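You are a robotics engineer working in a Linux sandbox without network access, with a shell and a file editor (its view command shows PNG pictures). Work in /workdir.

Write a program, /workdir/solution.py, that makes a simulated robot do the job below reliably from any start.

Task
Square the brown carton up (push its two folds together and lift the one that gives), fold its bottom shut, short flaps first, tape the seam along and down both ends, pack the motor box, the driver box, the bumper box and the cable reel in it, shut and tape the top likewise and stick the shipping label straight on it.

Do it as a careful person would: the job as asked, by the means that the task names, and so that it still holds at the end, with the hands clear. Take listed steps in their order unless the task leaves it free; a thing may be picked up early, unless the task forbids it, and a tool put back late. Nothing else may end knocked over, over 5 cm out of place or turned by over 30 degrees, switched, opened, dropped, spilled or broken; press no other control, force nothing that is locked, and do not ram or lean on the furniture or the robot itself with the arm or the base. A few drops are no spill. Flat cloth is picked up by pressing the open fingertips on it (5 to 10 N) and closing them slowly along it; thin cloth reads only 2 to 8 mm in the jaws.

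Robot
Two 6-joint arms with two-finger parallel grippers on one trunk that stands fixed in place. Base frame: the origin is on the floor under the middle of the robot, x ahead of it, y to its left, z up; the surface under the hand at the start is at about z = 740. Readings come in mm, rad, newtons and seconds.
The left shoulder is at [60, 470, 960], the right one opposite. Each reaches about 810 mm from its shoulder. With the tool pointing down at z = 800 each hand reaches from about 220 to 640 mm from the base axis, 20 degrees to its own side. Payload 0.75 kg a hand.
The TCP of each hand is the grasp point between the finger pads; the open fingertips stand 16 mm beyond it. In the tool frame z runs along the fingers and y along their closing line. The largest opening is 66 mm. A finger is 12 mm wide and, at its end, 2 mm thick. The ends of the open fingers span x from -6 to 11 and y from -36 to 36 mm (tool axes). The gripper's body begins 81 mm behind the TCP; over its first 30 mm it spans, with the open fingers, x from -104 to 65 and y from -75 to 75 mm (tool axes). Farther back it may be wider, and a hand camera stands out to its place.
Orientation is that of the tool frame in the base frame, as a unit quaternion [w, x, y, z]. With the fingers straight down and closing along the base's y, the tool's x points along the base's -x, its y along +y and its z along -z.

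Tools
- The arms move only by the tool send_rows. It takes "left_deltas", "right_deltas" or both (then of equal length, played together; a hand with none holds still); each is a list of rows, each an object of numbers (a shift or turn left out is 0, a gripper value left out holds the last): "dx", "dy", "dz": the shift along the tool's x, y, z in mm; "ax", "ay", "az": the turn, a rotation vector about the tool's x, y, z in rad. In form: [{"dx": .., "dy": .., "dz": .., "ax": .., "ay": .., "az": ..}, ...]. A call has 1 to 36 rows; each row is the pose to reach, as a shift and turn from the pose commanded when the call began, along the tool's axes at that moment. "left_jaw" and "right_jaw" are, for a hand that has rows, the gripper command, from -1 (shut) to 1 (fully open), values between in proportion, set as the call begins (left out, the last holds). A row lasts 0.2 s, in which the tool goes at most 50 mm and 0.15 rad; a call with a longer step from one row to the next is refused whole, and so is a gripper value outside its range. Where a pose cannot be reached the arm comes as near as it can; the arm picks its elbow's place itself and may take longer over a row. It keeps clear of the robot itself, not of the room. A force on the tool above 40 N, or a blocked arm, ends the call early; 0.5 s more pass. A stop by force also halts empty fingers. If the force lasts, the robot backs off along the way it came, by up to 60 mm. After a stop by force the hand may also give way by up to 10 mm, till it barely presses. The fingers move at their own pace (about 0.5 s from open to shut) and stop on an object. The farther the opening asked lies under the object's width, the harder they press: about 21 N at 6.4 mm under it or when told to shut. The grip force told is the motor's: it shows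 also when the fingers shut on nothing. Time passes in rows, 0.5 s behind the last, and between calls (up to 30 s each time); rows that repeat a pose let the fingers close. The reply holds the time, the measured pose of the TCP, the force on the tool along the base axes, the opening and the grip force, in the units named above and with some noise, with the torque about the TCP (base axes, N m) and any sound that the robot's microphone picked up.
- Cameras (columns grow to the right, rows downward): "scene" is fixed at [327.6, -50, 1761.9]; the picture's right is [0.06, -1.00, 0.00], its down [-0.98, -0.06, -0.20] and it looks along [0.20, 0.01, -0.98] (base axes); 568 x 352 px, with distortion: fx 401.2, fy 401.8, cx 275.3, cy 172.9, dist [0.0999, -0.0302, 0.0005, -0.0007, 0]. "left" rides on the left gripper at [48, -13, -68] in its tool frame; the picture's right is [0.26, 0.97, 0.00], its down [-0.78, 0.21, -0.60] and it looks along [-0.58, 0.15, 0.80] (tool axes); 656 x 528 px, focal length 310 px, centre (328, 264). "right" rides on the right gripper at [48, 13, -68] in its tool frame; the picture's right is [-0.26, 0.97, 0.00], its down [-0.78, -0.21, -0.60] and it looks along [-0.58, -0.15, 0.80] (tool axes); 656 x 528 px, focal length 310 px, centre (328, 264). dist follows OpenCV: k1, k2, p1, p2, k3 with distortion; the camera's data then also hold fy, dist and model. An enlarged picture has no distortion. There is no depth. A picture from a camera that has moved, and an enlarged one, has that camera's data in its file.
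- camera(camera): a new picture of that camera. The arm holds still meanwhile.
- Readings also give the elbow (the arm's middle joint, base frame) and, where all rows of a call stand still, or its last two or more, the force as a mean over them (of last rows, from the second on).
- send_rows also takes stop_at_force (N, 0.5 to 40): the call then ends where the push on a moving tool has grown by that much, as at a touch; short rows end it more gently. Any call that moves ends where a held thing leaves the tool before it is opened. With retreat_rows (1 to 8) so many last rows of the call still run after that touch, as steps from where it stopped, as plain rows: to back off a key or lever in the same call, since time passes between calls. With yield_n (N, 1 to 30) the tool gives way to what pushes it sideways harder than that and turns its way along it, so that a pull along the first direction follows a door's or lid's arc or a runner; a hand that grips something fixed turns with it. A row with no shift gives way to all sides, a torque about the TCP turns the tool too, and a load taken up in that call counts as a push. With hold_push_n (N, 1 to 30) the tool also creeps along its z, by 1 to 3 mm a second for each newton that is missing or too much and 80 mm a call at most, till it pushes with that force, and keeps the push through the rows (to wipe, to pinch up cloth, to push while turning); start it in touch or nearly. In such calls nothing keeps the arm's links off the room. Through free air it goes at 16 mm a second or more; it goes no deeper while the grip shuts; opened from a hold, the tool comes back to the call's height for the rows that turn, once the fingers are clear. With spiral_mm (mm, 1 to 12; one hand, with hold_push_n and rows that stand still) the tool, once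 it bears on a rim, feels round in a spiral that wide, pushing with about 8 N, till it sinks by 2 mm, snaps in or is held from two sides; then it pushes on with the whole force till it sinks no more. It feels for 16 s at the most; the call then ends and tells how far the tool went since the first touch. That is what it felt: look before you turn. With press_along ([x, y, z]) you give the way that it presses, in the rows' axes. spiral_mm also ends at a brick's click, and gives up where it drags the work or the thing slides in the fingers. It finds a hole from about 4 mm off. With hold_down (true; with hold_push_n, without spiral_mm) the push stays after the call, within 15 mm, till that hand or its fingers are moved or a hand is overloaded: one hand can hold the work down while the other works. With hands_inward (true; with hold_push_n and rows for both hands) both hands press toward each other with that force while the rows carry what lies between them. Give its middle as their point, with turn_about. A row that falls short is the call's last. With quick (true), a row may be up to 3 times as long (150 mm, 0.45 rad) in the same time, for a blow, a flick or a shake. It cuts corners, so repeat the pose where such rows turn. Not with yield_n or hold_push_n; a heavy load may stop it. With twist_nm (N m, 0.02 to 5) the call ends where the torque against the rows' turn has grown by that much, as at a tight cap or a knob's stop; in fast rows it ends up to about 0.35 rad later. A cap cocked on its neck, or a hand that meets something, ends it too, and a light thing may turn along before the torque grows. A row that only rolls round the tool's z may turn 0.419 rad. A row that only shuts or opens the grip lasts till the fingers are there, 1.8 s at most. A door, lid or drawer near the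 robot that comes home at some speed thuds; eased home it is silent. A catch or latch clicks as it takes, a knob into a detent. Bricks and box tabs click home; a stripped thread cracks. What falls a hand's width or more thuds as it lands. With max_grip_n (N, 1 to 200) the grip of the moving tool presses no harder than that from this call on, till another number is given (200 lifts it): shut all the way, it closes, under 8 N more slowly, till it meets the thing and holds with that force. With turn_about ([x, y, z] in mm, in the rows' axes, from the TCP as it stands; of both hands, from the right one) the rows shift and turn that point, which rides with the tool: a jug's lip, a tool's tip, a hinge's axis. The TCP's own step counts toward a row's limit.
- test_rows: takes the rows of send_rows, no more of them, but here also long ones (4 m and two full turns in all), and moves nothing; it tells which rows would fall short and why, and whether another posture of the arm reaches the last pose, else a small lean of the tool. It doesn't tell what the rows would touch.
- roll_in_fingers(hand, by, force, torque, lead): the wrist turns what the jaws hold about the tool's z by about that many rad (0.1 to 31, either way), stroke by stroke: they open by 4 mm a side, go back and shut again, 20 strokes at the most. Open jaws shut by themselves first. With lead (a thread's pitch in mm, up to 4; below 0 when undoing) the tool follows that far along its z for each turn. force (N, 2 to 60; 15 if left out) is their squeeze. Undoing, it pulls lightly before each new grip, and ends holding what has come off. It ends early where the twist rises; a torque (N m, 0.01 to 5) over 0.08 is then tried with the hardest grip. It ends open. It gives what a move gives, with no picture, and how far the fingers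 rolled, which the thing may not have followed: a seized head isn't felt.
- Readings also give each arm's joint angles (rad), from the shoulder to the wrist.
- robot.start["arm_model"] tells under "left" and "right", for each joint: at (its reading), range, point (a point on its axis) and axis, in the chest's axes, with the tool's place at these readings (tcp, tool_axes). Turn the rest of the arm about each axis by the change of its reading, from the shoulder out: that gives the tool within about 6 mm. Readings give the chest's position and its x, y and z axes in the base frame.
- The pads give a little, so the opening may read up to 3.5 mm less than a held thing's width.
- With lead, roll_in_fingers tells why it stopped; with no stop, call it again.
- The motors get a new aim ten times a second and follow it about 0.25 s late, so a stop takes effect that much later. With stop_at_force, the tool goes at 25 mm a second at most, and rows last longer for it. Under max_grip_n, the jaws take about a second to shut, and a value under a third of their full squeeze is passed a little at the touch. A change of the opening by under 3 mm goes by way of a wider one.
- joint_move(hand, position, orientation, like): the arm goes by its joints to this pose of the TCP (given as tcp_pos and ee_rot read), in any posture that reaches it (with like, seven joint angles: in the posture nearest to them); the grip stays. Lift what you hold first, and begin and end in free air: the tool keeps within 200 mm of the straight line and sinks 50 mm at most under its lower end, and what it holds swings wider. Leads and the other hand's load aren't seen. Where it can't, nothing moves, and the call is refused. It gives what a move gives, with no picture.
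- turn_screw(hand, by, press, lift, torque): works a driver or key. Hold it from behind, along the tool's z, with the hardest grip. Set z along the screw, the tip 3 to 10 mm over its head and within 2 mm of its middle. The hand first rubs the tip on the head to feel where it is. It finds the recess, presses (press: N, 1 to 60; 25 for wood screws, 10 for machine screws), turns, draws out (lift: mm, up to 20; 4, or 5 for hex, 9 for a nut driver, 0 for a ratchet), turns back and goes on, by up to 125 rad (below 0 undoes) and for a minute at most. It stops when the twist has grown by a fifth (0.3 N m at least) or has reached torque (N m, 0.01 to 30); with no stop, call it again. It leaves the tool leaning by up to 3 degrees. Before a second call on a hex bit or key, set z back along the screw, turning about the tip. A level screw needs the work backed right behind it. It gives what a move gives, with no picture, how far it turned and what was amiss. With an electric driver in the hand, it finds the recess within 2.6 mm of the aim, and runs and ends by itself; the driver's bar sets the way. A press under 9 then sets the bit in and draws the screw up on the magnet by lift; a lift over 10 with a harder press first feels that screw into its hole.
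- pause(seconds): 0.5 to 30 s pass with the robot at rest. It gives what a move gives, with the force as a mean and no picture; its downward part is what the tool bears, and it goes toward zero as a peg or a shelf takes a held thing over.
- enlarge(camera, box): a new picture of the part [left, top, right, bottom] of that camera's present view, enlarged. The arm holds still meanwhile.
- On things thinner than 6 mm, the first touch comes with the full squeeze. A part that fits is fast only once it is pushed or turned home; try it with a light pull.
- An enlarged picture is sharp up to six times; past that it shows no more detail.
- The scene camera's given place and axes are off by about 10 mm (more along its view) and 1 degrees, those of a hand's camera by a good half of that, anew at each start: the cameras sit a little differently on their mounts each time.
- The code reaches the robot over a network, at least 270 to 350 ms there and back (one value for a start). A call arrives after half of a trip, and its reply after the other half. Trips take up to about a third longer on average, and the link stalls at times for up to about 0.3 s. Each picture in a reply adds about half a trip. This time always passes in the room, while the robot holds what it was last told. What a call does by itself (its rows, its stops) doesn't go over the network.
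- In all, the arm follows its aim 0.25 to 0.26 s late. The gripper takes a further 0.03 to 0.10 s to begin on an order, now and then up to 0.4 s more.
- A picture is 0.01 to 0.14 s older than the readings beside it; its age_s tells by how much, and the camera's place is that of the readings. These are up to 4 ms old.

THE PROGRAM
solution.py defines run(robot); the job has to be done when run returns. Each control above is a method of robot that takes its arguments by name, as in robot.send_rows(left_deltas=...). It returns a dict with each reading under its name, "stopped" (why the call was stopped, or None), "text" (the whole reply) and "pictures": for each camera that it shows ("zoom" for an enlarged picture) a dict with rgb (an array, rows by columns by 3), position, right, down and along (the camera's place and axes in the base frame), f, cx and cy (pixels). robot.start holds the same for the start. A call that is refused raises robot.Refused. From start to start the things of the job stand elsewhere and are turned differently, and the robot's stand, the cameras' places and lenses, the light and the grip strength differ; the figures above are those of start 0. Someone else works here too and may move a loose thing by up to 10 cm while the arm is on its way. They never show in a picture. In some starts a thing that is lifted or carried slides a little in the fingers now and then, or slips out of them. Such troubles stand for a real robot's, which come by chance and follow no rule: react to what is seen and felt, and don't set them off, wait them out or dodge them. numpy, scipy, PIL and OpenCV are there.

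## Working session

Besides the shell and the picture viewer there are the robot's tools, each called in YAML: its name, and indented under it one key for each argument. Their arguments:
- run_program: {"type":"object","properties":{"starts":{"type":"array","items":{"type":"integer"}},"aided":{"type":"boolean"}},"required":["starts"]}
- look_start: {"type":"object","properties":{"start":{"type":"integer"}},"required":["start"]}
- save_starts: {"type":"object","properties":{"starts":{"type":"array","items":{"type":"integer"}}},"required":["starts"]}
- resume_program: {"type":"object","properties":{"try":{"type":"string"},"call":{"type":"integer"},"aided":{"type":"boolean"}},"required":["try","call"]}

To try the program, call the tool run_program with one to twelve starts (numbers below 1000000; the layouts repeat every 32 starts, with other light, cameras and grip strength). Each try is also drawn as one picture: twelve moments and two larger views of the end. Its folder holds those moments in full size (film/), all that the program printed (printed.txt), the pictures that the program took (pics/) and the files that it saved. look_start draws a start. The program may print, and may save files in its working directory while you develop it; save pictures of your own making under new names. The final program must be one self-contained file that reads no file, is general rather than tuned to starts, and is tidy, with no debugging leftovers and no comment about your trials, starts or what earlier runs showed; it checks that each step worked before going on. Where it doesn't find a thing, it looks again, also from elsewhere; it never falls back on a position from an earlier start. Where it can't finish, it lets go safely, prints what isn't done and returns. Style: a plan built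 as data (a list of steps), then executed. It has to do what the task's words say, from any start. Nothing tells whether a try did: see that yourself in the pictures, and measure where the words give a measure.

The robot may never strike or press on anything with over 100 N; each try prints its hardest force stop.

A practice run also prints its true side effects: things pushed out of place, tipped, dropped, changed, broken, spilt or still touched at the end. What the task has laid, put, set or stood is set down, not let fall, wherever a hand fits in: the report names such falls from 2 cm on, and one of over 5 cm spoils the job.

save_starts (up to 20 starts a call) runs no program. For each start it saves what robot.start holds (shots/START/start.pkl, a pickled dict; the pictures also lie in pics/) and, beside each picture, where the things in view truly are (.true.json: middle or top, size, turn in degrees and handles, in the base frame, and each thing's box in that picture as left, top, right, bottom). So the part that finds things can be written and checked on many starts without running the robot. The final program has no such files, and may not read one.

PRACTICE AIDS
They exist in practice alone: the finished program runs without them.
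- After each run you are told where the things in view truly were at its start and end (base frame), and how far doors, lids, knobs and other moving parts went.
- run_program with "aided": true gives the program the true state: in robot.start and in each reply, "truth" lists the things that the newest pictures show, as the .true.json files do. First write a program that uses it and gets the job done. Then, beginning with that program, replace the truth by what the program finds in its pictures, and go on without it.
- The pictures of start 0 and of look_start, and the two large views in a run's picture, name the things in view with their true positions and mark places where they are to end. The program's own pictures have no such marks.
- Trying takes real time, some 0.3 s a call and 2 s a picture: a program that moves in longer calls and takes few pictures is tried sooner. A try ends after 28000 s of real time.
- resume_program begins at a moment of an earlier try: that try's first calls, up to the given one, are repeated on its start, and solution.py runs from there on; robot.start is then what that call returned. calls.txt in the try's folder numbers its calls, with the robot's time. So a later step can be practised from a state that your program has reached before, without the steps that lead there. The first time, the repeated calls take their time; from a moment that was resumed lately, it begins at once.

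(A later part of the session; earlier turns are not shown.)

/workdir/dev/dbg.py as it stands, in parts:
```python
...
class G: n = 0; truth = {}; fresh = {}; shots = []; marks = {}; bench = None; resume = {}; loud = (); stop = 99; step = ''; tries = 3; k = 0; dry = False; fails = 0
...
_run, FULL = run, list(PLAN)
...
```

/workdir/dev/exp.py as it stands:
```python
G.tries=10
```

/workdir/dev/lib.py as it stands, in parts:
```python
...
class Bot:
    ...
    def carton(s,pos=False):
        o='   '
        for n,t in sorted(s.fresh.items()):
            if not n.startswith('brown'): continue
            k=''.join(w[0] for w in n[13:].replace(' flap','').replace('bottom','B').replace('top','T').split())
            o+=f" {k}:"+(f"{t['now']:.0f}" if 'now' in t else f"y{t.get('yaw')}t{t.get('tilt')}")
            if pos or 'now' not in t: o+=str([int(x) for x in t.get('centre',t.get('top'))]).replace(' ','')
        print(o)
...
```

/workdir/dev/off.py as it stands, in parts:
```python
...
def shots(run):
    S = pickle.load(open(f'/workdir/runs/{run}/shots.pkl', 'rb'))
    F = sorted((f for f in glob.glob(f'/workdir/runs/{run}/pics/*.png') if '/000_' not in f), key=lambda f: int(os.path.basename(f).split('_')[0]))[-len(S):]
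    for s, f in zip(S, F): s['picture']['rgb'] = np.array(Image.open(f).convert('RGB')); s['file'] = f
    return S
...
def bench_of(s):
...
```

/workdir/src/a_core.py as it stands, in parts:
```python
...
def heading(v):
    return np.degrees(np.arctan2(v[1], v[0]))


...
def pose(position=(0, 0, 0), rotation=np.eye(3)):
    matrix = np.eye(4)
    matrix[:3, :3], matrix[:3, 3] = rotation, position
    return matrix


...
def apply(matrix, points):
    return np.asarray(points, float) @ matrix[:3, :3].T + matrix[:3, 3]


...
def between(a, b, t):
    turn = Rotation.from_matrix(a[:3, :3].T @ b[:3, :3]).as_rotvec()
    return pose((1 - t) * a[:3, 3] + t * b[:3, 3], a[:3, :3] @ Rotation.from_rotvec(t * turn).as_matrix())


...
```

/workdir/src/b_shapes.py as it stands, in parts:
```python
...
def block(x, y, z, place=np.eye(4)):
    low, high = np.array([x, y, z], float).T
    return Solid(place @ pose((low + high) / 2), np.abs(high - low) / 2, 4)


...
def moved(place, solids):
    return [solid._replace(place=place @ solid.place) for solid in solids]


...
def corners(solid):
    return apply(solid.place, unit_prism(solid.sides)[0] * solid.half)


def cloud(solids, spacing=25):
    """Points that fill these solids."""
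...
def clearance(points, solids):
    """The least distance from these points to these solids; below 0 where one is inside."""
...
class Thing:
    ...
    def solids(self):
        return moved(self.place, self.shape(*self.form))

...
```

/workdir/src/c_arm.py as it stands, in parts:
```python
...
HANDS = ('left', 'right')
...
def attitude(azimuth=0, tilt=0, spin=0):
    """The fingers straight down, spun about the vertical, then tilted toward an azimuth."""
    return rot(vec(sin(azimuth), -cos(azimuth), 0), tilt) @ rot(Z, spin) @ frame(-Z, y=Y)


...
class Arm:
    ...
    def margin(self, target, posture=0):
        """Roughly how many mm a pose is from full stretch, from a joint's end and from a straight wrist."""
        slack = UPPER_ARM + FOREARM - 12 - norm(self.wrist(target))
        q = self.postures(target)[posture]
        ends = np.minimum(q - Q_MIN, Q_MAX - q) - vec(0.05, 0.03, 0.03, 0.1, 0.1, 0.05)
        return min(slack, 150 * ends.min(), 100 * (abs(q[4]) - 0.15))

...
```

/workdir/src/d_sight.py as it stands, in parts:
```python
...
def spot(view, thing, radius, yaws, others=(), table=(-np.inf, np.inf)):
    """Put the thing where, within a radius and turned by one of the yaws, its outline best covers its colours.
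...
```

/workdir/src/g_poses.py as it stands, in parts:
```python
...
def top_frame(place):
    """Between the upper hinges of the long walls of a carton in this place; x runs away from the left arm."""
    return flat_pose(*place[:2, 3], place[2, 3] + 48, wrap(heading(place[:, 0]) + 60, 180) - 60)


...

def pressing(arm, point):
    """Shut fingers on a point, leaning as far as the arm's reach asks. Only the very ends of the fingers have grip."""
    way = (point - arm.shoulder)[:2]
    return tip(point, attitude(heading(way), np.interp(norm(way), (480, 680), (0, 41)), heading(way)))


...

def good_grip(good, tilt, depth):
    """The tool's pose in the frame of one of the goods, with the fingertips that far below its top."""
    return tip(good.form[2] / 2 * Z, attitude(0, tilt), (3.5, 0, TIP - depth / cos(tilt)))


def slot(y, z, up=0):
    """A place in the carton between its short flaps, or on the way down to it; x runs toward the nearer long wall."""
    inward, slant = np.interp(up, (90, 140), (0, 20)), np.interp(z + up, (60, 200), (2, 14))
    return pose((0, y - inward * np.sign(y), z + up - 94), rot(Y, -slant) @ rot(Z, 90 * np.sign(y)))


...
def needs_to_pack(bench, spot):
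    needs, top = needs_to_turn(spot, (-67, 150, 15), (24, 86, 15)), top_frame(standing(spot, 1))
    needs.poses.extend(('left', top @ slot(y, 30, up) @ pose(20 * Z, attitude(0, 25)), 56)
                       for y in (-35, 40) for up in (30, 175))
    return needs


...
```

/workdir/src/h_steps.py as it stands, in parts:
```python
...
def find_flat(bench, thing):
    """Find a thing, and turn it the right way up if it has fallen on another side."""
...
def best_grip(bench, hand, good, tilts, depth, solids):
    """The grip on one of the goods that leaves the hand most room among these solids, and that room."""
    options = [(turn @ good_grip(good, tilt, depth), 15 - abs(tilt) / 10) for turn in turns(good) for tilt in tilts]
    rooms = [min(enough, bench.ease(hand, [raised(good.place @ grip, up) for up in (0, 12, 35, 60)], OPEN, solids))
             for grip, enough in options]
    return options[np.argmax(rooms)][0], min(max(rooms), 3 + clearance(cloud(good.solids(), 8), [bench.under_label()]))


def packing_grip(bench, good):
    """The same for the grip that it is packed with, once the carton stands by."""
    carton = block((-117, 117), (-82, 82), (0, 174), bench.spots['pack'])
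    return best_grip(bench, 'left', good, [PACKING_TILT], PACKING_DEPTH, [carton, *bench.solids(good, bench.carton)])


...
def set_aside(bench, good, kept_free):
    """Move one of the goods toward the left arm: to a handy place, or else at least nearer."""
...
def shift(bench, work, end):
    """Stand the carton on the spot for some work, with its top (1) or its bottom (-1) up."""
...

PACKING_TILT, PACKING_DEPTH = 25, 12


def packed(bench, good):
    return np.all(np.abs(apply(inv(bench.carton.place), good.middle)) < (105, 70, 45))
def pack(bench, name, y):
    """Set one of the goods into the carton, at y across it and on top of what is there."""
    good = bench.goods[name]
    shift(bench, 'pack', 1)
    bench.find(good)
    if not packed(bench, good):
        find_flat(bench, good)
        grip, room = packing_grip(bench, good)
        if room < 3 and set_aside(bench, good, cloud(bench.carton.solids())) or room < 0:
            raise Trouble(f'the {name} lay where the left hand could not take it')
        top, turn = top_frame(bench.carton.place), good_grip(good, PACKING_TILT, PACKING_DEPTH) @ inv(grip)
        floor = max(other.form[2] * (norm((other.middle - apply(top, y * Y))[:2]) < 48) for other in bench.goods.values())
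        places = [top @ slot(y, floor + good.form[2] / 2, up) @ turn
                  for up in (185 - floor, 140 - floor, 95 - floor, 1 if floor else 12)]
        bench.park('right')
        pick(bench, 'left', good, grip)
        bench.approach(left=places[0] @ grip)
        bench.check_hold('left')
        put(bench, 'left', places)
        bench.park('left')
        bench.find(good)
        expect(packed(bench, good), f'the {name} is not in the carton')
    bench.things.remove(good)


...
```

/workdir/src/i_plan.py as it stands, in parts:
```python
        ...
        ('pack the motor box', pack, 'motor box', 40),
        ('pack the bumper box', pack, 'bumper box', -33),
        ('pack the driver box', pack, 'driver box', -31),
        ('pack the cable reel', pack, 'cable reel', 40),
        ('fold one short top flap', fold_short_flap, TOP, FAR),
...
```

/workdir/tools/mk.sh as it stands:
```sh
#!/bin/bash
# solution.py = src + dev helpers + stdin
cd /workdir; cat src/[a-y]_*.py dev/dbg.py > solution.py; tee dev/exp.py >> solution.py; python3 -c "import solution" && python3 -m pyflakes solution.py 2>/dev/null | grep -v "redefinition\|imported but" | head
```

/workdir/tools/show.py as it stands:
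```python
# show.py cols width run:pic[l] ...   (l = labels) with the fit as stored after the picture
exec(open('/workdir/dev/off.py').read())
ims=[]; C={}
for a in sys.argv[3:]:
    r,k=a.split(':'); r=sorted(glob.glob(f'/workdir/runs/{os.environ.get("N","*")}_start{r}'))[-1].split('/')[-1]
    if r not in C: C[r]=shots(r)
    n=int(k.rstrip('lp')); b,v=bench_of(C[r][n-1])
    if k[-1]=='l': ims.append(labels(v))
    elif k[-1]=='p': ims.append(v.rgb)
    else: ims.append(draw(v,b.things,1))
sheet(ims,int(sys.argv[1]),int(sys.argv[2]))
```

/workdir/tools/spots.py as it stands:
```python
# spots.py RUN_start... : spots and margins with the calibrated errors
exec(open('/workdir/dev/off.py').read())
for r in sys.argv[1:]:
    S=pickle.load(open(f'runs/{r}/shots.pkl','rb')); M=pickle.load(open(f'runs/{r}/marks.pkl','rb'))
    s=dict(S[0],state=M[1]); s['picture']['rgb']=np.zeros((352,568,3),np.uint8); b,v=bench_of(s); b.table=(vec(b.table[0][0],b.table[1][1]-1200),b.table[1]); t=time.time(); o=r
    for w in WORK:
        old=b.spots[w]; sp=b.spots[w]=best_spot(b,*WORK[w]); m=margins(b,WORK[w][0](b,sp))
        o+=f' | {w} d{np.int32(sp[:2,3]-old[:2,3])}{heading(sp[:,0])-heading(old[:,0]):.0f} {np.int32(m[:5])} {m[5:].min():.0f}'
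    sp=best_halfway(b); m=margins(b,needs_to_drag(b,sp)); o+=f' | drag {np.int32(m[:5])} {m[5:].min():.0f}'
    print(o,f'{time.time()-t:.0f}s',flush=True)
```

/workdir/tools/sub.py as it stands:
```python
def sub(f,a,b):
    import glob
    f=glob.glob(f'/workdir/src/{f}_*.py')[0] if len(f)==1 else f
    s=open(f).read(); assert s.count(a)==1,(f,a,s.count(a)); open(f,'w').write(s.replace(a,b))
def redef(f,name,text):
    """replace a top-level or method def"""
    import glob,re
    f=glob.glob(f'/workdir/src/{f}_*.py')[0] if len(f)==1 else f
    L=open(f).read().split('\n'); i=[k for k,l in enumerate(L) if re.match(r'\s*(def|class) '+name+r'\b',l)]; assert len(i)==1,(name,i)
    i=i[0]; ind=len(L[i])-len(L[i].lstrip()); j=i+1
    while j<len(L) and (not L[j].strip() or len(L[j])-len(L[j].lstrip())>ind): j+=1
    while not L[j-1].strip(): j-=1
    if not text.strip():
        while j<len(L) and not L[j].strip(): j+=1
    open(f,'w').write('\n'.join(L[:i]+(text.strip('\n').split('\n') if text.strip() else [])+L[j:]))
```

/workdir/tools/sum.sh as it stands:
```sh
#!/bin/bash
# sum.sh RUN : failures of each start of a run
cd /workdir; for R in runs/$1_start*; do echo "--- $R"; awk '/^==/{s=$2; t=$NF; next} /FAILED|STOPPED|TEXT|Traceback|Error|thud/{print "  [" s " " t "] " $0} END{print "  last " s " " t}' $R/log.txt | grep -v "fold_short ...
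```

```bash
cd /workdir && N=087 python3 tools/show.py 2 600 231:75 231:76; cat > /tmp/b3.py <<'E'
exec(open('/workdir/dev/off.py').read())
S=shots('087_start231'); b,v=bench_of(S[77]); b0,_=bench_of(S[76]); b.carton.place=b0.carton.place; g=b.goods['bumper box']
print(g.middle, heading(g.place[:,0]), packing_grip(b,g)[1])
for h in HANDS:
  for tilt in (0,15,-15,28,-28,40,-40,48):
    print(h,tilt,round(best_grip(b,h,g,[tilt],22,b.solids(g))[1]),round(best_grip(b,h,g,[tilt],22,b.solids(g,b.carton))[1]),end=' | ')
E
python3 /tmp/b3.py; sed -n '/^def cloud/,/^def [a-z]*(.*):$/p;/^def clearance/,/^$/p' src/a_core.py src/b_shapes.py; for s in 239 247 254; do grep -B7 -A12 "fingers have missed the .* box" runs/087_start$s/log.txt | grep "SEEN.*box\|FAILED\|pick" | cut -c1-120; done
```

```text
[454.9 199.  756. ] 51.95647148787441 -6.549618333728862
left 0 -1 3 | left 15 -2 12 | left -15 -2 12 | left 28 -2 12 | left -28 -2 12 | left 40 -2 11 | left -40 -2 11 | left 48 -2 10 | right 0 -183 -183 | right 15 -140 -140 | right -15 -133 -133 | right 28 -99 -99 | right -28 -93 -93 | right 40 -69 -69 | right -40 -64 -64 | right 48 -55 -55 | def cloud(solids, spacing=25):
    """Points that fill these solids."""
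    points = []
    for solid in solids:
        lattice = np.stack(np.meshgrid(*(np.linspace(-1, 1, 2 + int(2 * half / spacing)) for half in solid.half)), -1)
        lattice = lattice.reshape(-1, 3)
        if solid.sides > 4:
            lattice[:, :2] /= np.maximum(1, norm(lattice[:, :2], axis=1, keepdims=True))
        points.append(apply(solid.place, lattice * solid.half))
    return np.vstack(points)


def within(solid, points):
def clearance(points, solids):
    """The least distance from these points to these solids; below 0 where one is inside."""
    least = np.inf
    for solid in solids:
        local = within(solid, points)
        out = np.abs(local) - solid.half
        if solid.sides > 4:
            out = np.column_stack([np.hypot(local[:, 0], local[:, 1]) - solid.half[0], out[:, 2]])
        least = min(least, np.min(norm(np.maximum(out, 0), axis=1) + np.minimum(out.max(1), 0)))
    return least

   SEEN scene 1.00 motor box [297,379,759] ERR [-9.9,-0.1,0.0] yaw 1 tilt 0
  [209 t=515] pick:1383 |l [299,382,842] e[1.0,1.3,0.1] F[0,0,3] w66
   SEEN left 0.89 motor box [300,380,759] ERR [-7.1,0.8,0.0] yaw 1 tilt 0
  [211 t=517] pick:1385 |l [300,384,781] e[-0.2,1.9,-0.6] F[1,0,3] w66
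  [212 t=519] pick:1386 |l [300,383,780] e[-0.3,1.2,-2.1] F[1,-1,2] w0
FAILED the fingers have missed the motor box
   SEEN scene 0.89 motor box [354,332,759] ERR [-10.0,0.5,0.0] yaw 0 tilt 0
   SEEN scene 0.93 driver box [392,136,751] ERR [3.1,-3.3,0.0] yaw -1 tilt 0
  [34 t=73] pick:1383 |l [395,130,821] e[1.1,-2.4,-2.7] F[-4,4,0] w66
   SEEN left 1.00 driver box [394,136,751] ERR [4.9,-2.9,0.0] yaw -1 tilt 0
  [36 t=76] pick:1385 |l [397,123,775] e[1.9,-9.7,11.4] F[-1,-3,12] w66
  [37 t=78] pick:1386 |l [393,133,761] e[-2.9,-0.1,-3.2] F[-1,0,1] w0
FAILED the fingers have missed the driver box
   SEEN scene 0.74 driver box [411,207,751] ERR [3.9,-3.7,0.0] yaw -1 tilt 0
   SEEN scene 0.80 driver box [411,207,751] ERR [4.0,-3.7,0.0] yaw -1 tilt 0
   SEEN scene 1.00 driver box [399,232,751] ERR [0.4,-2.5,0.0] yaw 0 tilt 0
  [40 t=83] pick:1383 |l [403,229,822] e[-0.0,-1.8,-2.4] F[-4,4,2] w66
   SEEN left 0.99 driver box [400,233,751] ERR [0.9,-2.1,0.0] yaw 0 tilt 0
  [42 t=86] pick:1385 |l [402,230,764] e[-0.9,-1.4,0.0] F[0,-1,2] w66
  [43 t=88] pick:1386 |l [402,231,763] e[-1.2,-1.2,-1.0] F[0,0,2] w0
FAILED the fingers have missed the driver box
   SEEN scene 0.94 driver box [488,238,751] ERR [0.4,-3.3,0.0] yaw -0 tilt 0
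  [50 t=104] pick:1383 |l [491,236,827] e[-0.3,-1.0,2.4] F[-4,4,1] w66
   SEEN left 1.00 driver box [490,238,751] ERR [2.0,-2.9,0.0] yaw -0 tilt 0
  [52 t=107] pick:1385 |l [492,236,763] e[-1.1,-1.2,-1.1] F[2,1,2] w66
```

View /workdir/v/a.png

```text
The path /workdir/v/a.png does not exist. Please provide a valid path.
```

```bash
cd /workdir && ls v | head -3; cat tools/show.py; N=087 python3 tools/show.py 2 600 231:75 231:76; ls -la v/a.png; awk '/^== 11/{p=1} p' runs/087_start239/log.txt | sed -n 18,100p | grep -v "PIC\|withdraw:19[0-9][0-9] |r" | cut -c1-150
```

```text
all0.png
all1.png
b.png
# show.py cols width run:pic[l] ...   (l = labels) with the fit as stored after the picture
exec(open('/workdir/dev/off.py').read())
ims=[]; C={}
for a in sys.argv[3:]:
    r,k=a.split(':'); r=sorted(glob.glob(f'/workdir/runs/{os.environ.get("N","*")}_start{r}'))[-1].split('/')[-1]
    if r not in C: C[r]=shots(r)
    n=int(k.rstrip('lp')); b,v=bench_of(C[r][n-1])
    if k[-1]=='l': ims.append(labels(v))
    elif k[-1]=='p': ims.append(v.rgb)
    else: ims.append(draw(v,b.things,1))
sheet(ims,int(sys.argv[1]),int(sys.argv[2]))
-rw-r--r-- 1 agent agent 607973 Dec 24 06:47 v/a.png
  [216 t=529] withdraw:1984 |l [252,579,1080] e[1.6,-1.4,-0.4] F[0,-1,-3] w25
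== 11 pack the motor box call 217 t=530
   SEEN scene 0.83 brown carton [386,-11,790] h-66 [88,90,90,90,90,0,0,0,0]
   SEEN scene 0.89 motor box [354,332,759] ERR [-10.0,0.5,0.0] yaw 0 tilt 0
  [220 t=533] pack:1873 |l [252,579,1080] e[1.6,-1.4,0.4] F[1,-1,-3] w25 |r [248,-581,1082] e[-2.4,-1.4,1.8] F[2,-3,2] w25
   SEEN scene 0.91 motor box [354,332,759] ERR [-10.0,0.5,0.0] yaw 0 tilt 0
   SEEN scene 0.95 motor box [354,332,759] ERR [-10.1,0.5,0.0] yaw 0 tilt 0
  [224 t=537] pack:1883 |r [248,-581,1081] e[-2.7,-1.3,1.2] F[2,-1,2] w25
  [225 t=541] pick:1383 |l [355,337,840] e[0.6,2.8,-2.2] F[1,-1,1] w66
   SEEN left 0.86 motor box [356,333,759] ERR [-7.7,1.0,0.0] yaw 1 tilt 0
  [227 t=544] pick:1385 |l [357,337,781] e[-0.5,1.8,-1.4] F[1,-1,2] w66
  [228 t=546] pick:1386 |l [356,337,780] e[-1.1,2.5,-2.3] F[-1,1,4] w51
  [229 t=547] pick:1390 |l [354,338,811] e[-2.8,3.5,-1.5] F[-1,2,-4] w52
   STOPPED 230 pack:1885 stopped in row 2 (left hand): the held thing left the tool; the commanded pose is now the measured one
  [230 t=548] pack:1885 |l [357,334,817] e[0.0,0.0,0.0] F[2,-1,1] w0
FAILED a move was stopped: stopped in row 2 (left hand): the held thing left the tool; the commanded pose is now the measured one
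  [231 t=550] withdraw:1977 |l [356,335,815] e[-0.3,0.4,-1.7] F[0,0,2] w25
  [233 t=553] withdraw:1978 |l [355,328,860] e[1.3,1.8,0.5] F[-1,1,-4] w25 |r [250,-582,1127] e[-0.8,-2.4,2.2] F[-2,1,-3] w50
  [235 t=558] withdraw:1984 |l [251,577,1080] e[0.1,-2.5,-0.0] F[1,-1,-3] w25
== 11 pack the motor box call 236 t=560
   SEEN scene 0.83 brown carton [386,-11,790] h-66 [88,90,90,90,90,0,0,0,0]
   SEEN scene 0.84 motor box [352,340,759] ERR [-10.2,-0.2,0.0] yaw -0 tilt 0
  [239 t=563] pack:1873 |l [250,578,1081] e[-0.1,-2.4,0.6] F[-1,0,-3] w25 |r [249,-581,1082] e[-1.9,-1.2,2.0] F[3,-2,2] w50
   SEEN scene 0.83 motor box [352,340,759] ERR [-10.2,-0.2,0.0] yaw -0 tilt 0
  [242 t=570] overlook:967 |l [349,385,1052] e[-0.3,0.6,2.8] F[-4,2,-2] w66
  [244 t=574] overlook:969 |l [250,578,1080] e[-0.9,-1.7,0.1] F[3,0,2] w66
   SEEN left 1.00 motor box [354,340,759] ERR [-8.0,-0.2,0.0] yaw 0 tilt 0
   SEEN scene 0.84 motor box [352,340,759] ERR [-10.3,-0.1,0.0] yaw -0 tilt 0
  [246 t=576] pack:1883 |r [248,-581,1081] e[-2.5,-0.9,1.4] F[1,-1,1] w50
  [247 t=580] pick:1383 |l [353,341,843] e[0.6,-0.6,1.3] F[0,0,2] w66
   SEEN left 0.87 motor box [355,341,759] ERR [-7.5,0.6,0.0] yaw -0 tilt 0
  [249 t=583] pick:1385 |l [357,342,783] e[2.1,-0.4,1.2] F[1,-1,2] w66
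  [250 t=585] pick:1386 |l [358,342,783] e[2.1,-0.2,0.6] F[1,-2,7] w51
  [251 t=586] pick:1390 |l [357,342,812] e[1.4,-0.4,-0.2] F[-1,0,-4] w52
   STOPPED 252 pack:1885 stopped in row 2 (left hand): the held thing left the tool; the commanded pose is now the measured one
  [252 t=587] pack:1885 |l [359,341,816] e[0.0,0.0,0.0] F[0,1,2] w0
FAILED a move was stopped: stopped in row 2 (left hand): the held thing left the tool; the commanded pose is now the measured one
  [253 t=589] withdraw:1977 |l [360,340,816] e[1.0,-0.4,0.1] F[1,0,2] w25
  [255 t=592] withdraw:1978 |l [357,333,860] e[1.8,0.3,0.7] F[-1,0,-4] w25 |r [249,-581,1127] e[-1.8,-1.3,2.1] F[-2,1,-3] w66
  [257 t=598] withdraw:1984 |l [252,578,1081] e[1.4,-2.2,0.6] F[0,0,-4] w25
== 11 pack the motor box call 258 t=599
   SEEN scene 0.83 brown carton [386,-11,790] h-66 [88,90,90,90,90,0,0,0,0]
   SEEN scene 0.84 motor box [355,340,759] ERR [-10.3,-0.3,0.0] yaw 0 tilt 0
  [261 t=602] pack:1873 |l [252,578,1082] e[1.5,-2.2,2.2] F[0,-1,-2] w25 |r [248,-582,1082] e[-2.3,-1.5,1.6] F[4,-2,2] w66
   SEEN scene 0.83 motor box [355,340,759] ERR [-10.2,-0.2,0.0] yaw 1 tilt 0
  [264 t=609] overlook:967 |l [354,381,1049] e[3.2,-3.0,0.3] F[-2,1,-2] w66
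  [266 t=613] overlook:969 |l [248,580,1080] e[-3.0,0.4,0.1] F[4,2,4] w66
   SEEN left 1.00 motor box [359,343,759] ERR [-6.3,2.8,0.0] yaw 0 tilt 0
   SEEN scene 0.76 motor box [356,342,759] ERR [-9.4,1.7,0.0] yaw 1 tilt 0
  [268 t=615] pack:1883 |r [248,-581,1081] e[-3.0,-1.1,1.1] F[2,0,1] w66
  [269 t=619] pick:1383 |l [357,341,842] e[0.6,-2.3,-0.2] F[3,-1,2] w66
   SEEN left 0.74 motor box [356,338,759] ERR [-9.1,-1.7,0.0] yaw 0 tilt 0
   SEEN left 0.77 motor box [356,338,759] ERR [-9.1,-1.7,0.0] yaw 0 tilt 0
  [271 t=622] pick:1385 |l [358,341,783] e[1.4,0.4,1.2] F[2,-1,2] w66
  [272 t=624] pick:1386 |l [358,340,782] e[0.8,0.4,0.5] F[1,-2,6] w51
  [273 t=625] pick:1390 |l [356,340,814] e[-1.0,0.3,1.9] F[0,1,-4] w51
  [274 t=629] pack:1885 |l [402,-1,971] e[-2.1,-4.3,1.2] F[2,-2,1] w51
```

View /workdir/v/a.png

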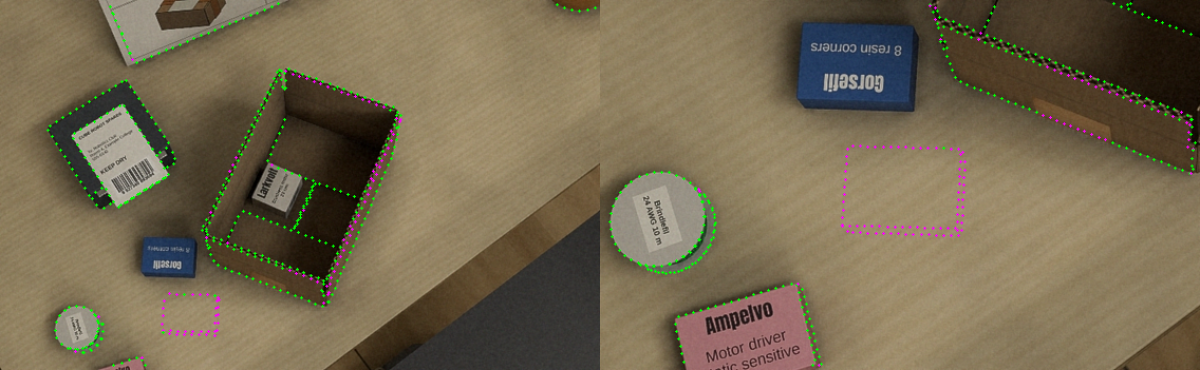

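```bash
cd /workdir; cat > /tmp/b4.py <<'E'
exec(open('/workdir/dev/off.py').read())
S=shots('087_start231'); b,v=bench_of(S[71]); top=top_frame(b.carton.place); arm=b.arms['left']
dense=cloud(arm.body,4)
for name,y,floor in (('motor box',40,0),('bumper box',-33,0),('driver box',-31,32),('driver box',-31,0),('driver box',-35,0),('driver box',-27,0),('bumper box',-33,22),('cable reel',40,38)):
    g=b.goods[name]; o=f'{name} y{y} floor{floor}: '
    for depth in (12,9):
      for up in (1,6,12,17,22):
        T=top@slot(y,floor+g.form[2]/2,up)@good_grip(g,25,depth)
        o+=f" d{depth}u{up}:{clearance(apply(T,dense),b.carton.solids()):.0f}"
    print(o)
E
python3 /tmp/b4.py; grep -h "put:1397\|put:139" runs/087_*/log.txt | grep -v "w6[0-9]" | awk '{print $5,$6,$7,$8}' | awk -F'[],[]' '$4>785' | head -50 | column -c 200
```

```text
motor box y40 floor0:  d12u1:-1 d12u6:1 d12u12:5 d12u17:10 d12u22:14 d9u1:-1 d9u6:3 d9u12:8 d9u17:13 d9u22:17
bumper box y-33 floor0:  d12u1:-1 d12u6:-1 d12u12:3 d12u17:7 d12u22:11 d9u1:-1 d9u6:1 d9u12:6 d9u17:10 d9u22:10
driver box y-31 floor32:  d12u1:9 d12u6:9 d12u12:9 d12u17:9 d12u22:9 d9u1:8 d9u6:8 d9u12:8 d9u17:8 d9u22:8
driver box y-31 floor0:  d12u1:-1 d12u6:-1 d12u12:-1 d12u17:-1 d12u22:4 d9u1:-1 d9u6:-1 d9u12:-1 d9u17:2 d9u22:7
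driver box y-35 floor0:  d12u1:-1 d12u6:-1 d12u12:-1 d12u17:-1 d12u22:2 d9u1:-2 d9u6:-2 d9u12:-1 d9u17:0 d9u22:5
driver box y-27 floor0:  d12u1:-2 d12u6:-2 d12u12:-0 d12u17:1 d12u22:5 d9u1:-2 d9u6:-2 d9u12:0 d9u17:4 d9u22:4
bumper box y-33 floor22:  d12u1:11 d12u6:11 d12u12:11 d12u17:11 d12u22:11 d9u1:10 d9u6:10 d9u12:10 d9u17:10 d9u22:10
cable reel y40 floor38:  d12u1:18 d12u6:18 d12u12:18 d12u17:18 d12u22:18 d9u1:17 d9u6:17 d9u12:17 d9u17:17 d9u22:17bash: column: command not found
```

```bash
cd /workdir && cat > /tmp/b4.py <<'E'
exec(open('/workdir/dev/off.py').read())
S=shots('087_start231'); b,v=bench_of(S[71]); top=top_frame(b.carton.place); arm=b.arms['left']
dense=[cloud([s],3) for s in arm.body]
g=b.goods['driver box']
for tilt in (15,20,25,30,35):
    o=f'tilt {tilt}: '
    for y in (-36,-31,-26):
      for up in (16,):
        T=top@slot(y,g.form[2]/2,up)@good_grip(g,tilt,10)
        o+=f" y{y}:{[round(clearance(apply(T,d),b.carton.solids())) for d in dense]}"
    print(o)
T=slot(-31,11,16)@good_grip(g,25,10)
for s in arm.body: print(np.unique(apply(T,corners(s))[:,1:].round(),axis=0).tolist())
E
python3 /tmp/b4.py; for f in runs/087_*/log.txt; do awk '/^== 1[1-4]/{k=$2} /put:1397/ && k{printf "%s:%s%s ",k,$6,$7} END{print ""}' $f; done
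```

```text
tilt 15:  y-36:[29, 18, 26, -2] y-31:[29, 23, 21, -2] y-26:[29, 28, 16, -2]
tilt 20:  y-36:[29, 28, 19, -2] y-31:[29, 32, 14, -2] y-26:[30, 27, 9, -2]
tilt 25:  y-36:[30, 22, 13, -1] y-31:[30, 17, 8, 1] y-26:[30, 13, 3, 2]
tilt 30:  y-36:[30, 7, 8, 6] y-31:[30, 3, 3, 8] y-26:[30, -1, -2, 11]
tilt 35:  y-36:[30, -2, 4, 14] y-31:[31, -2, -1, 17] y-26:[30, -2, -2, 20]
[[-21.0, 19.0], [-21.0, 24.0], [-10.0, 43.0], [-10.0, 48.0], [16.0, 2.0], [16.0, 8.0], [27.0, 26.0], [27.0, 31.0]]
[[-32.0, 55.0], [-32.0, 57.0], [20.0, 167.0], [20.0, 169.0], [32.0, 25.0], [32.0, 27.0], [84.0, 137.0], [84.0, 139.0]]
[[29.0, -5.0], [29.0, -4.0], [40.0, 19.0], [40.0, 20.0], [56.0, -17.0], [56.0, -16.0], [67.0, 7.0], [67.0, 8.0]]
[[-93.0, 84.0], [-93.0, 86.0], [-74.0, 123.0], [-74.0, 125.0], [-32.0, 56.0], [-32.0, 58.0], [-14.0, 95.0], [-14.0, 97.0]]
11:e[2.3,-2.5,-0.4]F[-2,7,2] 12:e[2.9,-0.9,-2.0]F[-5,8,1] 13:e[4.4,-0.9,-0.2]F[-6,9,2] 14:e[3.4,-1.5,-0.1]F[-4,7,0] 
11:e[1.3,-2.1,0.9]F[-6,9,1] 12:e[0.2,-3.2,0.7]F[-8,12,1] 13:e[-0.6,-3.0,11.2]F[-6,10,7] 14:e[2.3,-0.9,1.9]F[-5,11,0] 
11:e[-0.2,-0.9,-1.0]F[-7,8,1] 
11:e[0.7,-3.1,2.1]F[-6,9,1] 12:e[1.9,-2.9,1.9]F[-7,9,1] 13:e[0.7,-1.9,1.1]F[-6,9,1] 14:e[-0.2,-2.1,1.1]F[-6,10,0] 
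11:e[0.1,-2.8,4.1]F[-5,7,0] 12:e[0.5,-1.2,3.9]F[-7,8,1] 13:e[1.0,-1.4,3.1]F[-8,8,0] 14:e[0.2,-0.4,0.2]F[-6,8,1] 
11:e[1.3,-0.6,2.0]F[-5,8,0] 12:e[2.3,-0.6,1.7]F[-6,8,1] 13:e[1.1,-1.1,1.5]F[-6,7,1] 14:e[2.7,1.0,2.7]F[-5,8,0] 
11:e[3.5,-2.1,2.2]F[-7,10,0] 12:e[0.9,-0.3,0.2]F[-8,11,2] 13:e[0.7,-0.9,-0.2]F[-8,10,2] 14:e[3.2,0.5,-0.7]F[-6,11,0] 
11:e[4.1,-0.8,1.4]F[-5,7,0] 12:e[4.2,0.5,0.1]F[-7,8,2] 13:e[4.1,1.4,-0.6]F[-6,8,2] 14:e[1.0,1.2,0.8]F[-6,8,0] 
11:e[1.1,-1.2,0.7]F[-6,7,2] 12:e[2.6,-2.1,1.0]F[1,-1,1] 13:e[0.9,-1.1,-1.2]F[-7,8,2] 14:e[0.2,-0.5,1.4]F[-6,8,0] 
11:e[-0.5,-2.2,2.3]F[-6,8,1] 12:e[-0.4,-2.6,0.6]F[-7,8,1] 13:e[-1.4,-2.3,1.8]F[-7,9,0] 14:e[-0.4,-2.1,1.8]F[-5,9,0] 
11:e[1.7,-1.9,1.1]F[-3,7,1] 12:e[0.8,-0.1,1.1]F[-5,7,2] 13:e[1.5,-0.1,0.7]F[-4,8,1] 14:e[2.5,-0.1,0.2]F[-2,7,1] 
11:e[1.1,-0.9,0.8]F[-3,7,1] 12:e[0.5,-2.1,-0.4]F[-6,9,1] 13:e[2.0,-0.8,2.4]F[-5,7,0] 14:e[2.9,-2.4,1.4]F[-4,8,1] 
```

```bash
cd /workdir && cat > /tmp/b4.py <<'E'
exec(open('/workdir/dev/off.py').read())
S=shots('087_start231'); b,v=bench_of(S[71]); top=top_frame(b.carton.place); arm=b.arms['left']
dense=cloud(arm.body,4)
for tilt,L in ((25,(('motor box',40,0,12),('bumper box',-33,0,12),('driver box',-31,32,1),('cable reel',40,38,1))),)+tuple((t,(('motor box',40,0,4),('driver box',-34,0,15),('bumper box',-34,22,1),('cable reel',40,38,1))) for t in (28,29,30)):
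  for name,y,floor,last in L:
    g=b.goods[name]; P=[top@slot(y,floor+g.form[2]/2,up) for up in (185-floor,140-floor,95-floor,last)]; o=f'{tilt} {name}: '
    W=[between(a,c,t) for a,c in zip(P,P[1:]) for t in (0,.33,.66)]+[P[-1]]
    o+=str([round(clearance(apply(p@good_grip(g,tilt,12),dense),b.carton.solids())) for p in W])
    o+=str([round(clearance(cloud(moved(p,g.shape(*g.form)),4),b.carton.solids())) for p in W[:-1]])
    o+=str([round(arm.margin(p@good_grip(g,tilt,12))) for p in P])
    print(o)
E
python3 /tmp/b4.py
```

```text
25 motor box: [90, 75, 61, 46, 34, 26, 25, 17, 18, 5][31, 29, 29, 29, 23, 17, 11, 10, 10][43, 44, 40, 32]
25 bumper box: [77, 63, 49, 35, 22, 16, 15, 10, 11, 3][31, 29, 29, 29, 23, 17, 11, 10, 10][26, 25, 26, 19]
25 driver box: [67, 54, 40, 28, 19, 15, 11, 9, 9, 9][30, 24, 20, 15, 13, 10, 8, 8, 8][26, 28, 25, 18]
25 cable reel: [86, 72, 59, 48, 37, 30, 25, 18, 18, 18][32, 23, 18, 13, 11, 10, 8, 8, 8][44, 44, 39, 31]
28 motor box: [85, 70, 56, 41, 29, 22, 21, 14, 15, 2][31, 29, 29, 29, 23, 17, 11, 10, 10][44, 45, 40, 31]
28 driver box: [63, 49, 35, 20, 10, 8, 7, 8, 9, 1][27, 25, 25, 25, 19, 13, 7, 6, 6][25, 24, 24, 17]
28 bumper box: [72, 58, 45, 31, 21, 16, 13, 9, 9, 9][30, 25, 22, 19, 15, 12, 8, 8, 8][24, 26, 25, 17]
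28 cable reel: [81, 67, 54, 43, 33, 26, 21, 15, 15, 15][32, 23, 18, 13, 11, 10, 8, 8, 8][45, 44, 40, 31]
29 motor box: [83, 69, 54, 39, 27, 21, 19, 13, 14, 4][31, 29, 29, 29, 23, 17, 11, 10, 10][44, 45, 41, 31]
29 driver box: [61, 47, 33, 18, 8, 7, 6, 7, 8, 2][27, 25, 25, 25, 19, 13, 7, 6, 6][24, 23, 23, 16]
29 bumper box: [71, 57, 43, 30, 20, 15, 11, 8, 8, 8][30, 25, 22, 19, 15, 12, 8, 8, 8][23, 25, 24, 16]
29 cable reel: [79, 66, 53, 41, 31, 25, 19, 14, 14, 14][32, 23, 18, 13, 11, 10, 8, 8, 8][45, 45, 40, 31]
30 motor box: [82, 67, 52, 38, 26, 20, 18, 12, 13, 5][31, 29, 29, 29, 23, 17, 11, 10, 10][44, 45, 41, 31]
30 driver box: [59, 45, 31, 17, 7, 5, 6, 6, 7, 4][27, 25, 25, 25, 19, 13, 7, 6, 6][23, 22, 22, 15]
30 bumper box: [69, 55, 41, 28, 18, 14, 10, 8, 8, 8][30, 25, 22, 19, 15, 12, 8, 8, 8][22, 24, 23, 15]
30 cable reel: [78, 64, 51, 40, 30, 24, 17, 14, 14, 14][32, 23, 18, 13, 11, 10, 8, 8, 8][45, 45, 41, 32]
```

```bash
cd /workdir && cat > /tmp/e3.py <<'E'
exec(open('/workdir/tools/sub.py').read())
sub('h','''PACKING_TILT, PACKING_DEPTH = 25, 12


''','')
sub('g','''def good_grip(good, tilt, depth):''','''PACKING_TILT, PACKING_DEPTH = 29, 12


def good_grip(good, tilt, depth):''')
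sub('g','''pose(20 * Z, attitude(0, 25)), 56)''','''pose(20 * Z, attitude(0, PACKING_TILT)), 56)''')
sub('g','''def pressing(arm, point):''','''def bulk(spot):
    """The room that the open carton takes up on a spot."""
    return block((-117, 117), (-82, 82), (0, 174), spot)


def pressing(arm, point):''')
redef('h','packing_grip','''def packing_grip(bench, good):
    """The same for the grip that it is packed with, once the carton stands by."""
    solids = [bulk(bench.spots['pack']), *bench.solids(good, bench.carton)]
    return best_grip(bench, 'left', good, [PACKING_TILT], PACKING_DEPTH, solids)
''')
sub('h','''        if room < 3 and set_aside(bench, good, cloud(bench.carton.solids())) or room < 0:
            raise''','''        if room < 1:
            shift(bench, 'shut', 1)
            find_flat(bench, good)
            set_aside(bench, good, cloud(map(bulk, bench.spots.values())))
            raise''')
sub('h','''95 - floor, 1 if floor else 12)]''','''95 - floor, 1 if floor else max(6, 38 - good.form[2]))]''')
sub('i','''        ('pack the bumper box', pack, 'bumper box', -33),
        ('pack the driver box', pack, 'driver box', -31),
''','''        ('pack the driver box', pack, 'driver box', -33),
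        ('pack the bumper box', pack, 'bumper box', -34),
''')
E
python3 /tmp/e3.py; tools/mk.sh <<E
G.resume={231:'087'}; G.tries=4; G.stop=15
FULL[12],FULL[13]=FULL[13],FULL[12]
E
grep -n "^23[0-5]\b" runs/087_start231/calls.txt | cut -c1-100; python3 - <<'E'
import pickle
M=pickle.load(open('/workdir/runs/087_start231/marks.pkl','rb')); print({k:pickle.loads(v)['reading']['time'] for k,v in M.items()})
E
```

```text
230:230 549.0 s send_rows
231:231 550.6 s send_rows
232:232 556.3 s send_rows
233:233 557.9 s send_rows
234:234 558.2 s enlarge
235:235 559.0 s enlarge
{0: 0.0, 1: 63.4, 2: 116.7, 3: 138.1, 4: 180.1, 5: 209.4, 6: 247.0, 7: 285.5, 8: 318.9, 9: 447.6, 10: 455.4, 11: 496.4, 12: 531.3}
```

resume_program:
  try: "087_start231"
  call: 233
  aided: true

```text
start 231: the program ran to its end; ended at 764 s after 93 calls; force stops 0; side effects: none; picture: runs/088_start231/film.png
truly, at the start (base frame, mm): brown carton middle [379.0, -99.0, 742.0], turned -52.0 degrees; motor box middle [317.0, 98.0, 759.0], turned -18.0 degrees; brown carton inside top [346.0, -125.0, 818.0], turned -52.0 degrees; driver box middle [366.0, 340.0, 751.0], turned -110.0 degrees; bumper box middle [490.0, 86.0, 756.0], turned 65.0 degrees; cable reel middle [452.0, 341.0, 757.0], turned 164.0 degrees; shipping label middle [593.0, 175.0, 815.0], turned -93.0 degrees; brown carton left bottom flap middle [292.0, -122.0, 748.0], turned to 0.0 degrees (shut 90.0, open 0.0); brown carton front bottom flap middle [311.0, -152.0, 742.0], turned to 0.0 degrees (shut 90.0, open 0.0); brown carton left wall middle [357.0, -71.0, 748.0], turned to 2.0 degrees (shut 90.0, open 0.0); brown carton back bottom flap middle [404.0, -270.0, 751.0], turned to 0.0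 degrees (shut 90.0, open 0.0); brown carton left top flap middle [422.0, -20.0, 748.0], turned to 0.0 degrees (shut 90.0, open 0.0); brown carton back wall middle [472.0, -217.0, 751.0], turned to 178.0 degrees (shut 90.0, open 0.0); brown carton front top flap middle [447.0, -46.0, 742.0], turned to 0.0 degrees (shut 90.0, open 0.0); brown carton back top flap middle [539.0, -164.0, 751.0], turned to 0.0 degrees (shut 90.0, open 0.0); label feeder middle [619.0, 174.0, 777.0], turned -93.0 degrees
truly, at the end (base frame, mm): brown carton middle [351.0, -16.0, 790.0], turned 119.0 degrees; motor box middle [452.0, 41.0, 762.0], turned -61.0 degrees; driver box middle [397.0, 13.0, 787.0], turned 31.0 degrees; bumper box middle [390.0, 8.0, 760.0], turned -151.0 degrees; cable reel middle [458.0, 49.0, 798.0], turned 174.0 degrees; shipping label middle [593.0, 175.0, 815.0], turned -93.0 degrees; red tape gun middle [424.0, -506.0, 769.0], turned 13.0 degrees
truly, parts that move: brown carton left bottom flap turns from 90 (shut) to 0 (open) degrees: 0 at the start, 0 to 146 on the way, 89.9 at the end; brown carton front bottom flap turns from 90 (shut) to 0 (open) degrees: 0 at the start, -0.1 to 90.4 on the way, 90.2 at the end; brown carton left wall turns from 90 (shut) to 0 (open) degrees: 2 at the start, 2 to 135 on the way, 88.1 at the end; brown carton back bottom flap turns from 90 (shut) to 0 (open) degrees: 0 at the start, -4.6 to 90.4 on the way, 89.9 at the end; brown carton left top flap turns from 90 (shut) to 0 (open) degrees: 0 at the start, 0 to 0 on the way, -0 at the end; brown carton back wall turns from 90 (shut) to 0 (open) degrees: 178 at the start, 45 to 178 on the way, 91.9 at the end; brown carton front top flap turns from 90 (shut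) to 0 (open) degrees: 0 at the start, -3.7 to 4.4 on the way, 0.3 at the end; brown carton back top flap turns from 90 (shut) to 0 (open) degrees: 0 at the start, -3.1 to 6.3 on the way, -1.5 at the end
```

```bash
cd /workdir && tools/sum.sh 088; grep "^==\|put:\|FAILED" runs/088_start231/log.txt | cut -c1-120
```

```text
--- runs/088_start231
  [12 t=531] FAILED the bumper box lay where the left hand could not take it
  last 14 t=731
== 12 pack the bumper box call 220 t=531
  [243 t=607] put:1405 |l [312,266,759] e[2.5,5.7,-1.7] F[-5,3,17] w44
  [244 t=609] put:1409 |l [312,270,759] e[2.1,9.8,-1.7] F[-6,7,21] w57
  [245 t=610] put:1410 |l [315,266,807] e[4.9,5.9,-3.5] F[-1,0,-4] w58
FAILED the bumper box lay where the left hand could not take it
== 12 pack the bumper box call 250 t=621
  [274 t=680] put:1405 |l [379,7,783] e[5.3,1.5,1.5] F[-10,10,8] w44
  [275 t=681] put:1409 |l [379,6,783] e[5.3,0.9,1.7] F[-3,4,8] w58
  [276 t=684] put:1410 |l [394,24,953] e[4.8,6.0,-6.9] F[2,-1,-4] w58
== 13 pack the driver box call 278 t=690
  [292 t=720] put:1405 |l [380,8,795] e[5.9,5.3,-1.7] F[-9,10,6] w46
  [293 t=722] put:1409 |l [378,7,791] e[4.3,3.7,-6.0] F[-4,4,2] w60
  [294 t=724] put:1410 |l [396,19,943] e[5.7,4.9,-5.6] F[0,-1,-3] w60
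== 14 pack the cable reel call 296 t=731
  [309 t=754] put:1405 |l [455,52,816] e[5.4,5.6,-0.2] F[-9,9,7] w49
  [310 t=755] put:1409 |l [454,53,808] e[4.7,6.6,-7.3] F[-6,8,1] w63
  [311 t=758] put:1410 |l [435,45,956] e[5.1,5.7,-5.4] F[4,-9,2] w63
```

```bash
cd /workdir && tools/mk.sh <<E
G.tries=12
E
mkdir -p dev/bak/src089 && cp src/* dev/bak/src089/; (timeout 200 python3 tools/dry.py 6 5 2>&1 | tail -3 | cut -c1-250) & (timeout 200 python3 tools/spots.py 087_start230 081_start101 081_start31 087_start239 2>&1 | tail -4 | cut -c1-250); wait
```

```text
087_start230 | square d[0 0]0 [  4  20  57  16 176] 19 | shut d[0 0]0 [ 13   8 259   7 163] 16 | pack d[0 0]0 [  0 145 215   3  98] 6 | drag [ 14  30  82  44 204] 21 3s
081_start101 | square d[0 0]0 [10 12 22  9 88] 28 | shut d[0 0]0 [ 27  11 145   7 143] 13 | pack d[-6  0]-2 [ 20  98 164   9 100] 18 | drag [ 35  29  18  -6 156] 30 3s
081_start31 | square d[0 0]0 [ 9 34 33 16 33] 13 | shut d[0 0]0 [ 26  34 142  11 108] 13 | pack d[0 0]0 [ 11 129 162   9  60] 20 | drag [ 26  50  30  83 127] 13 3s
087_start239 | square d[0 0]0 [ 11  46  18  18 135] 26 | shut d[0 0]0 [ 42  63 103  13 120] 17 | pack d[0 6]0 [ 10 149 115  10  71] 20 | drag [ 38  54  22  90 178] 26 3s
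6 t=1003 n=296 [[444, -122, -42], [360, -32, -70]] 
5 t=907 n=269 [[438, -122, -43], [384, -2, -66]] 
```

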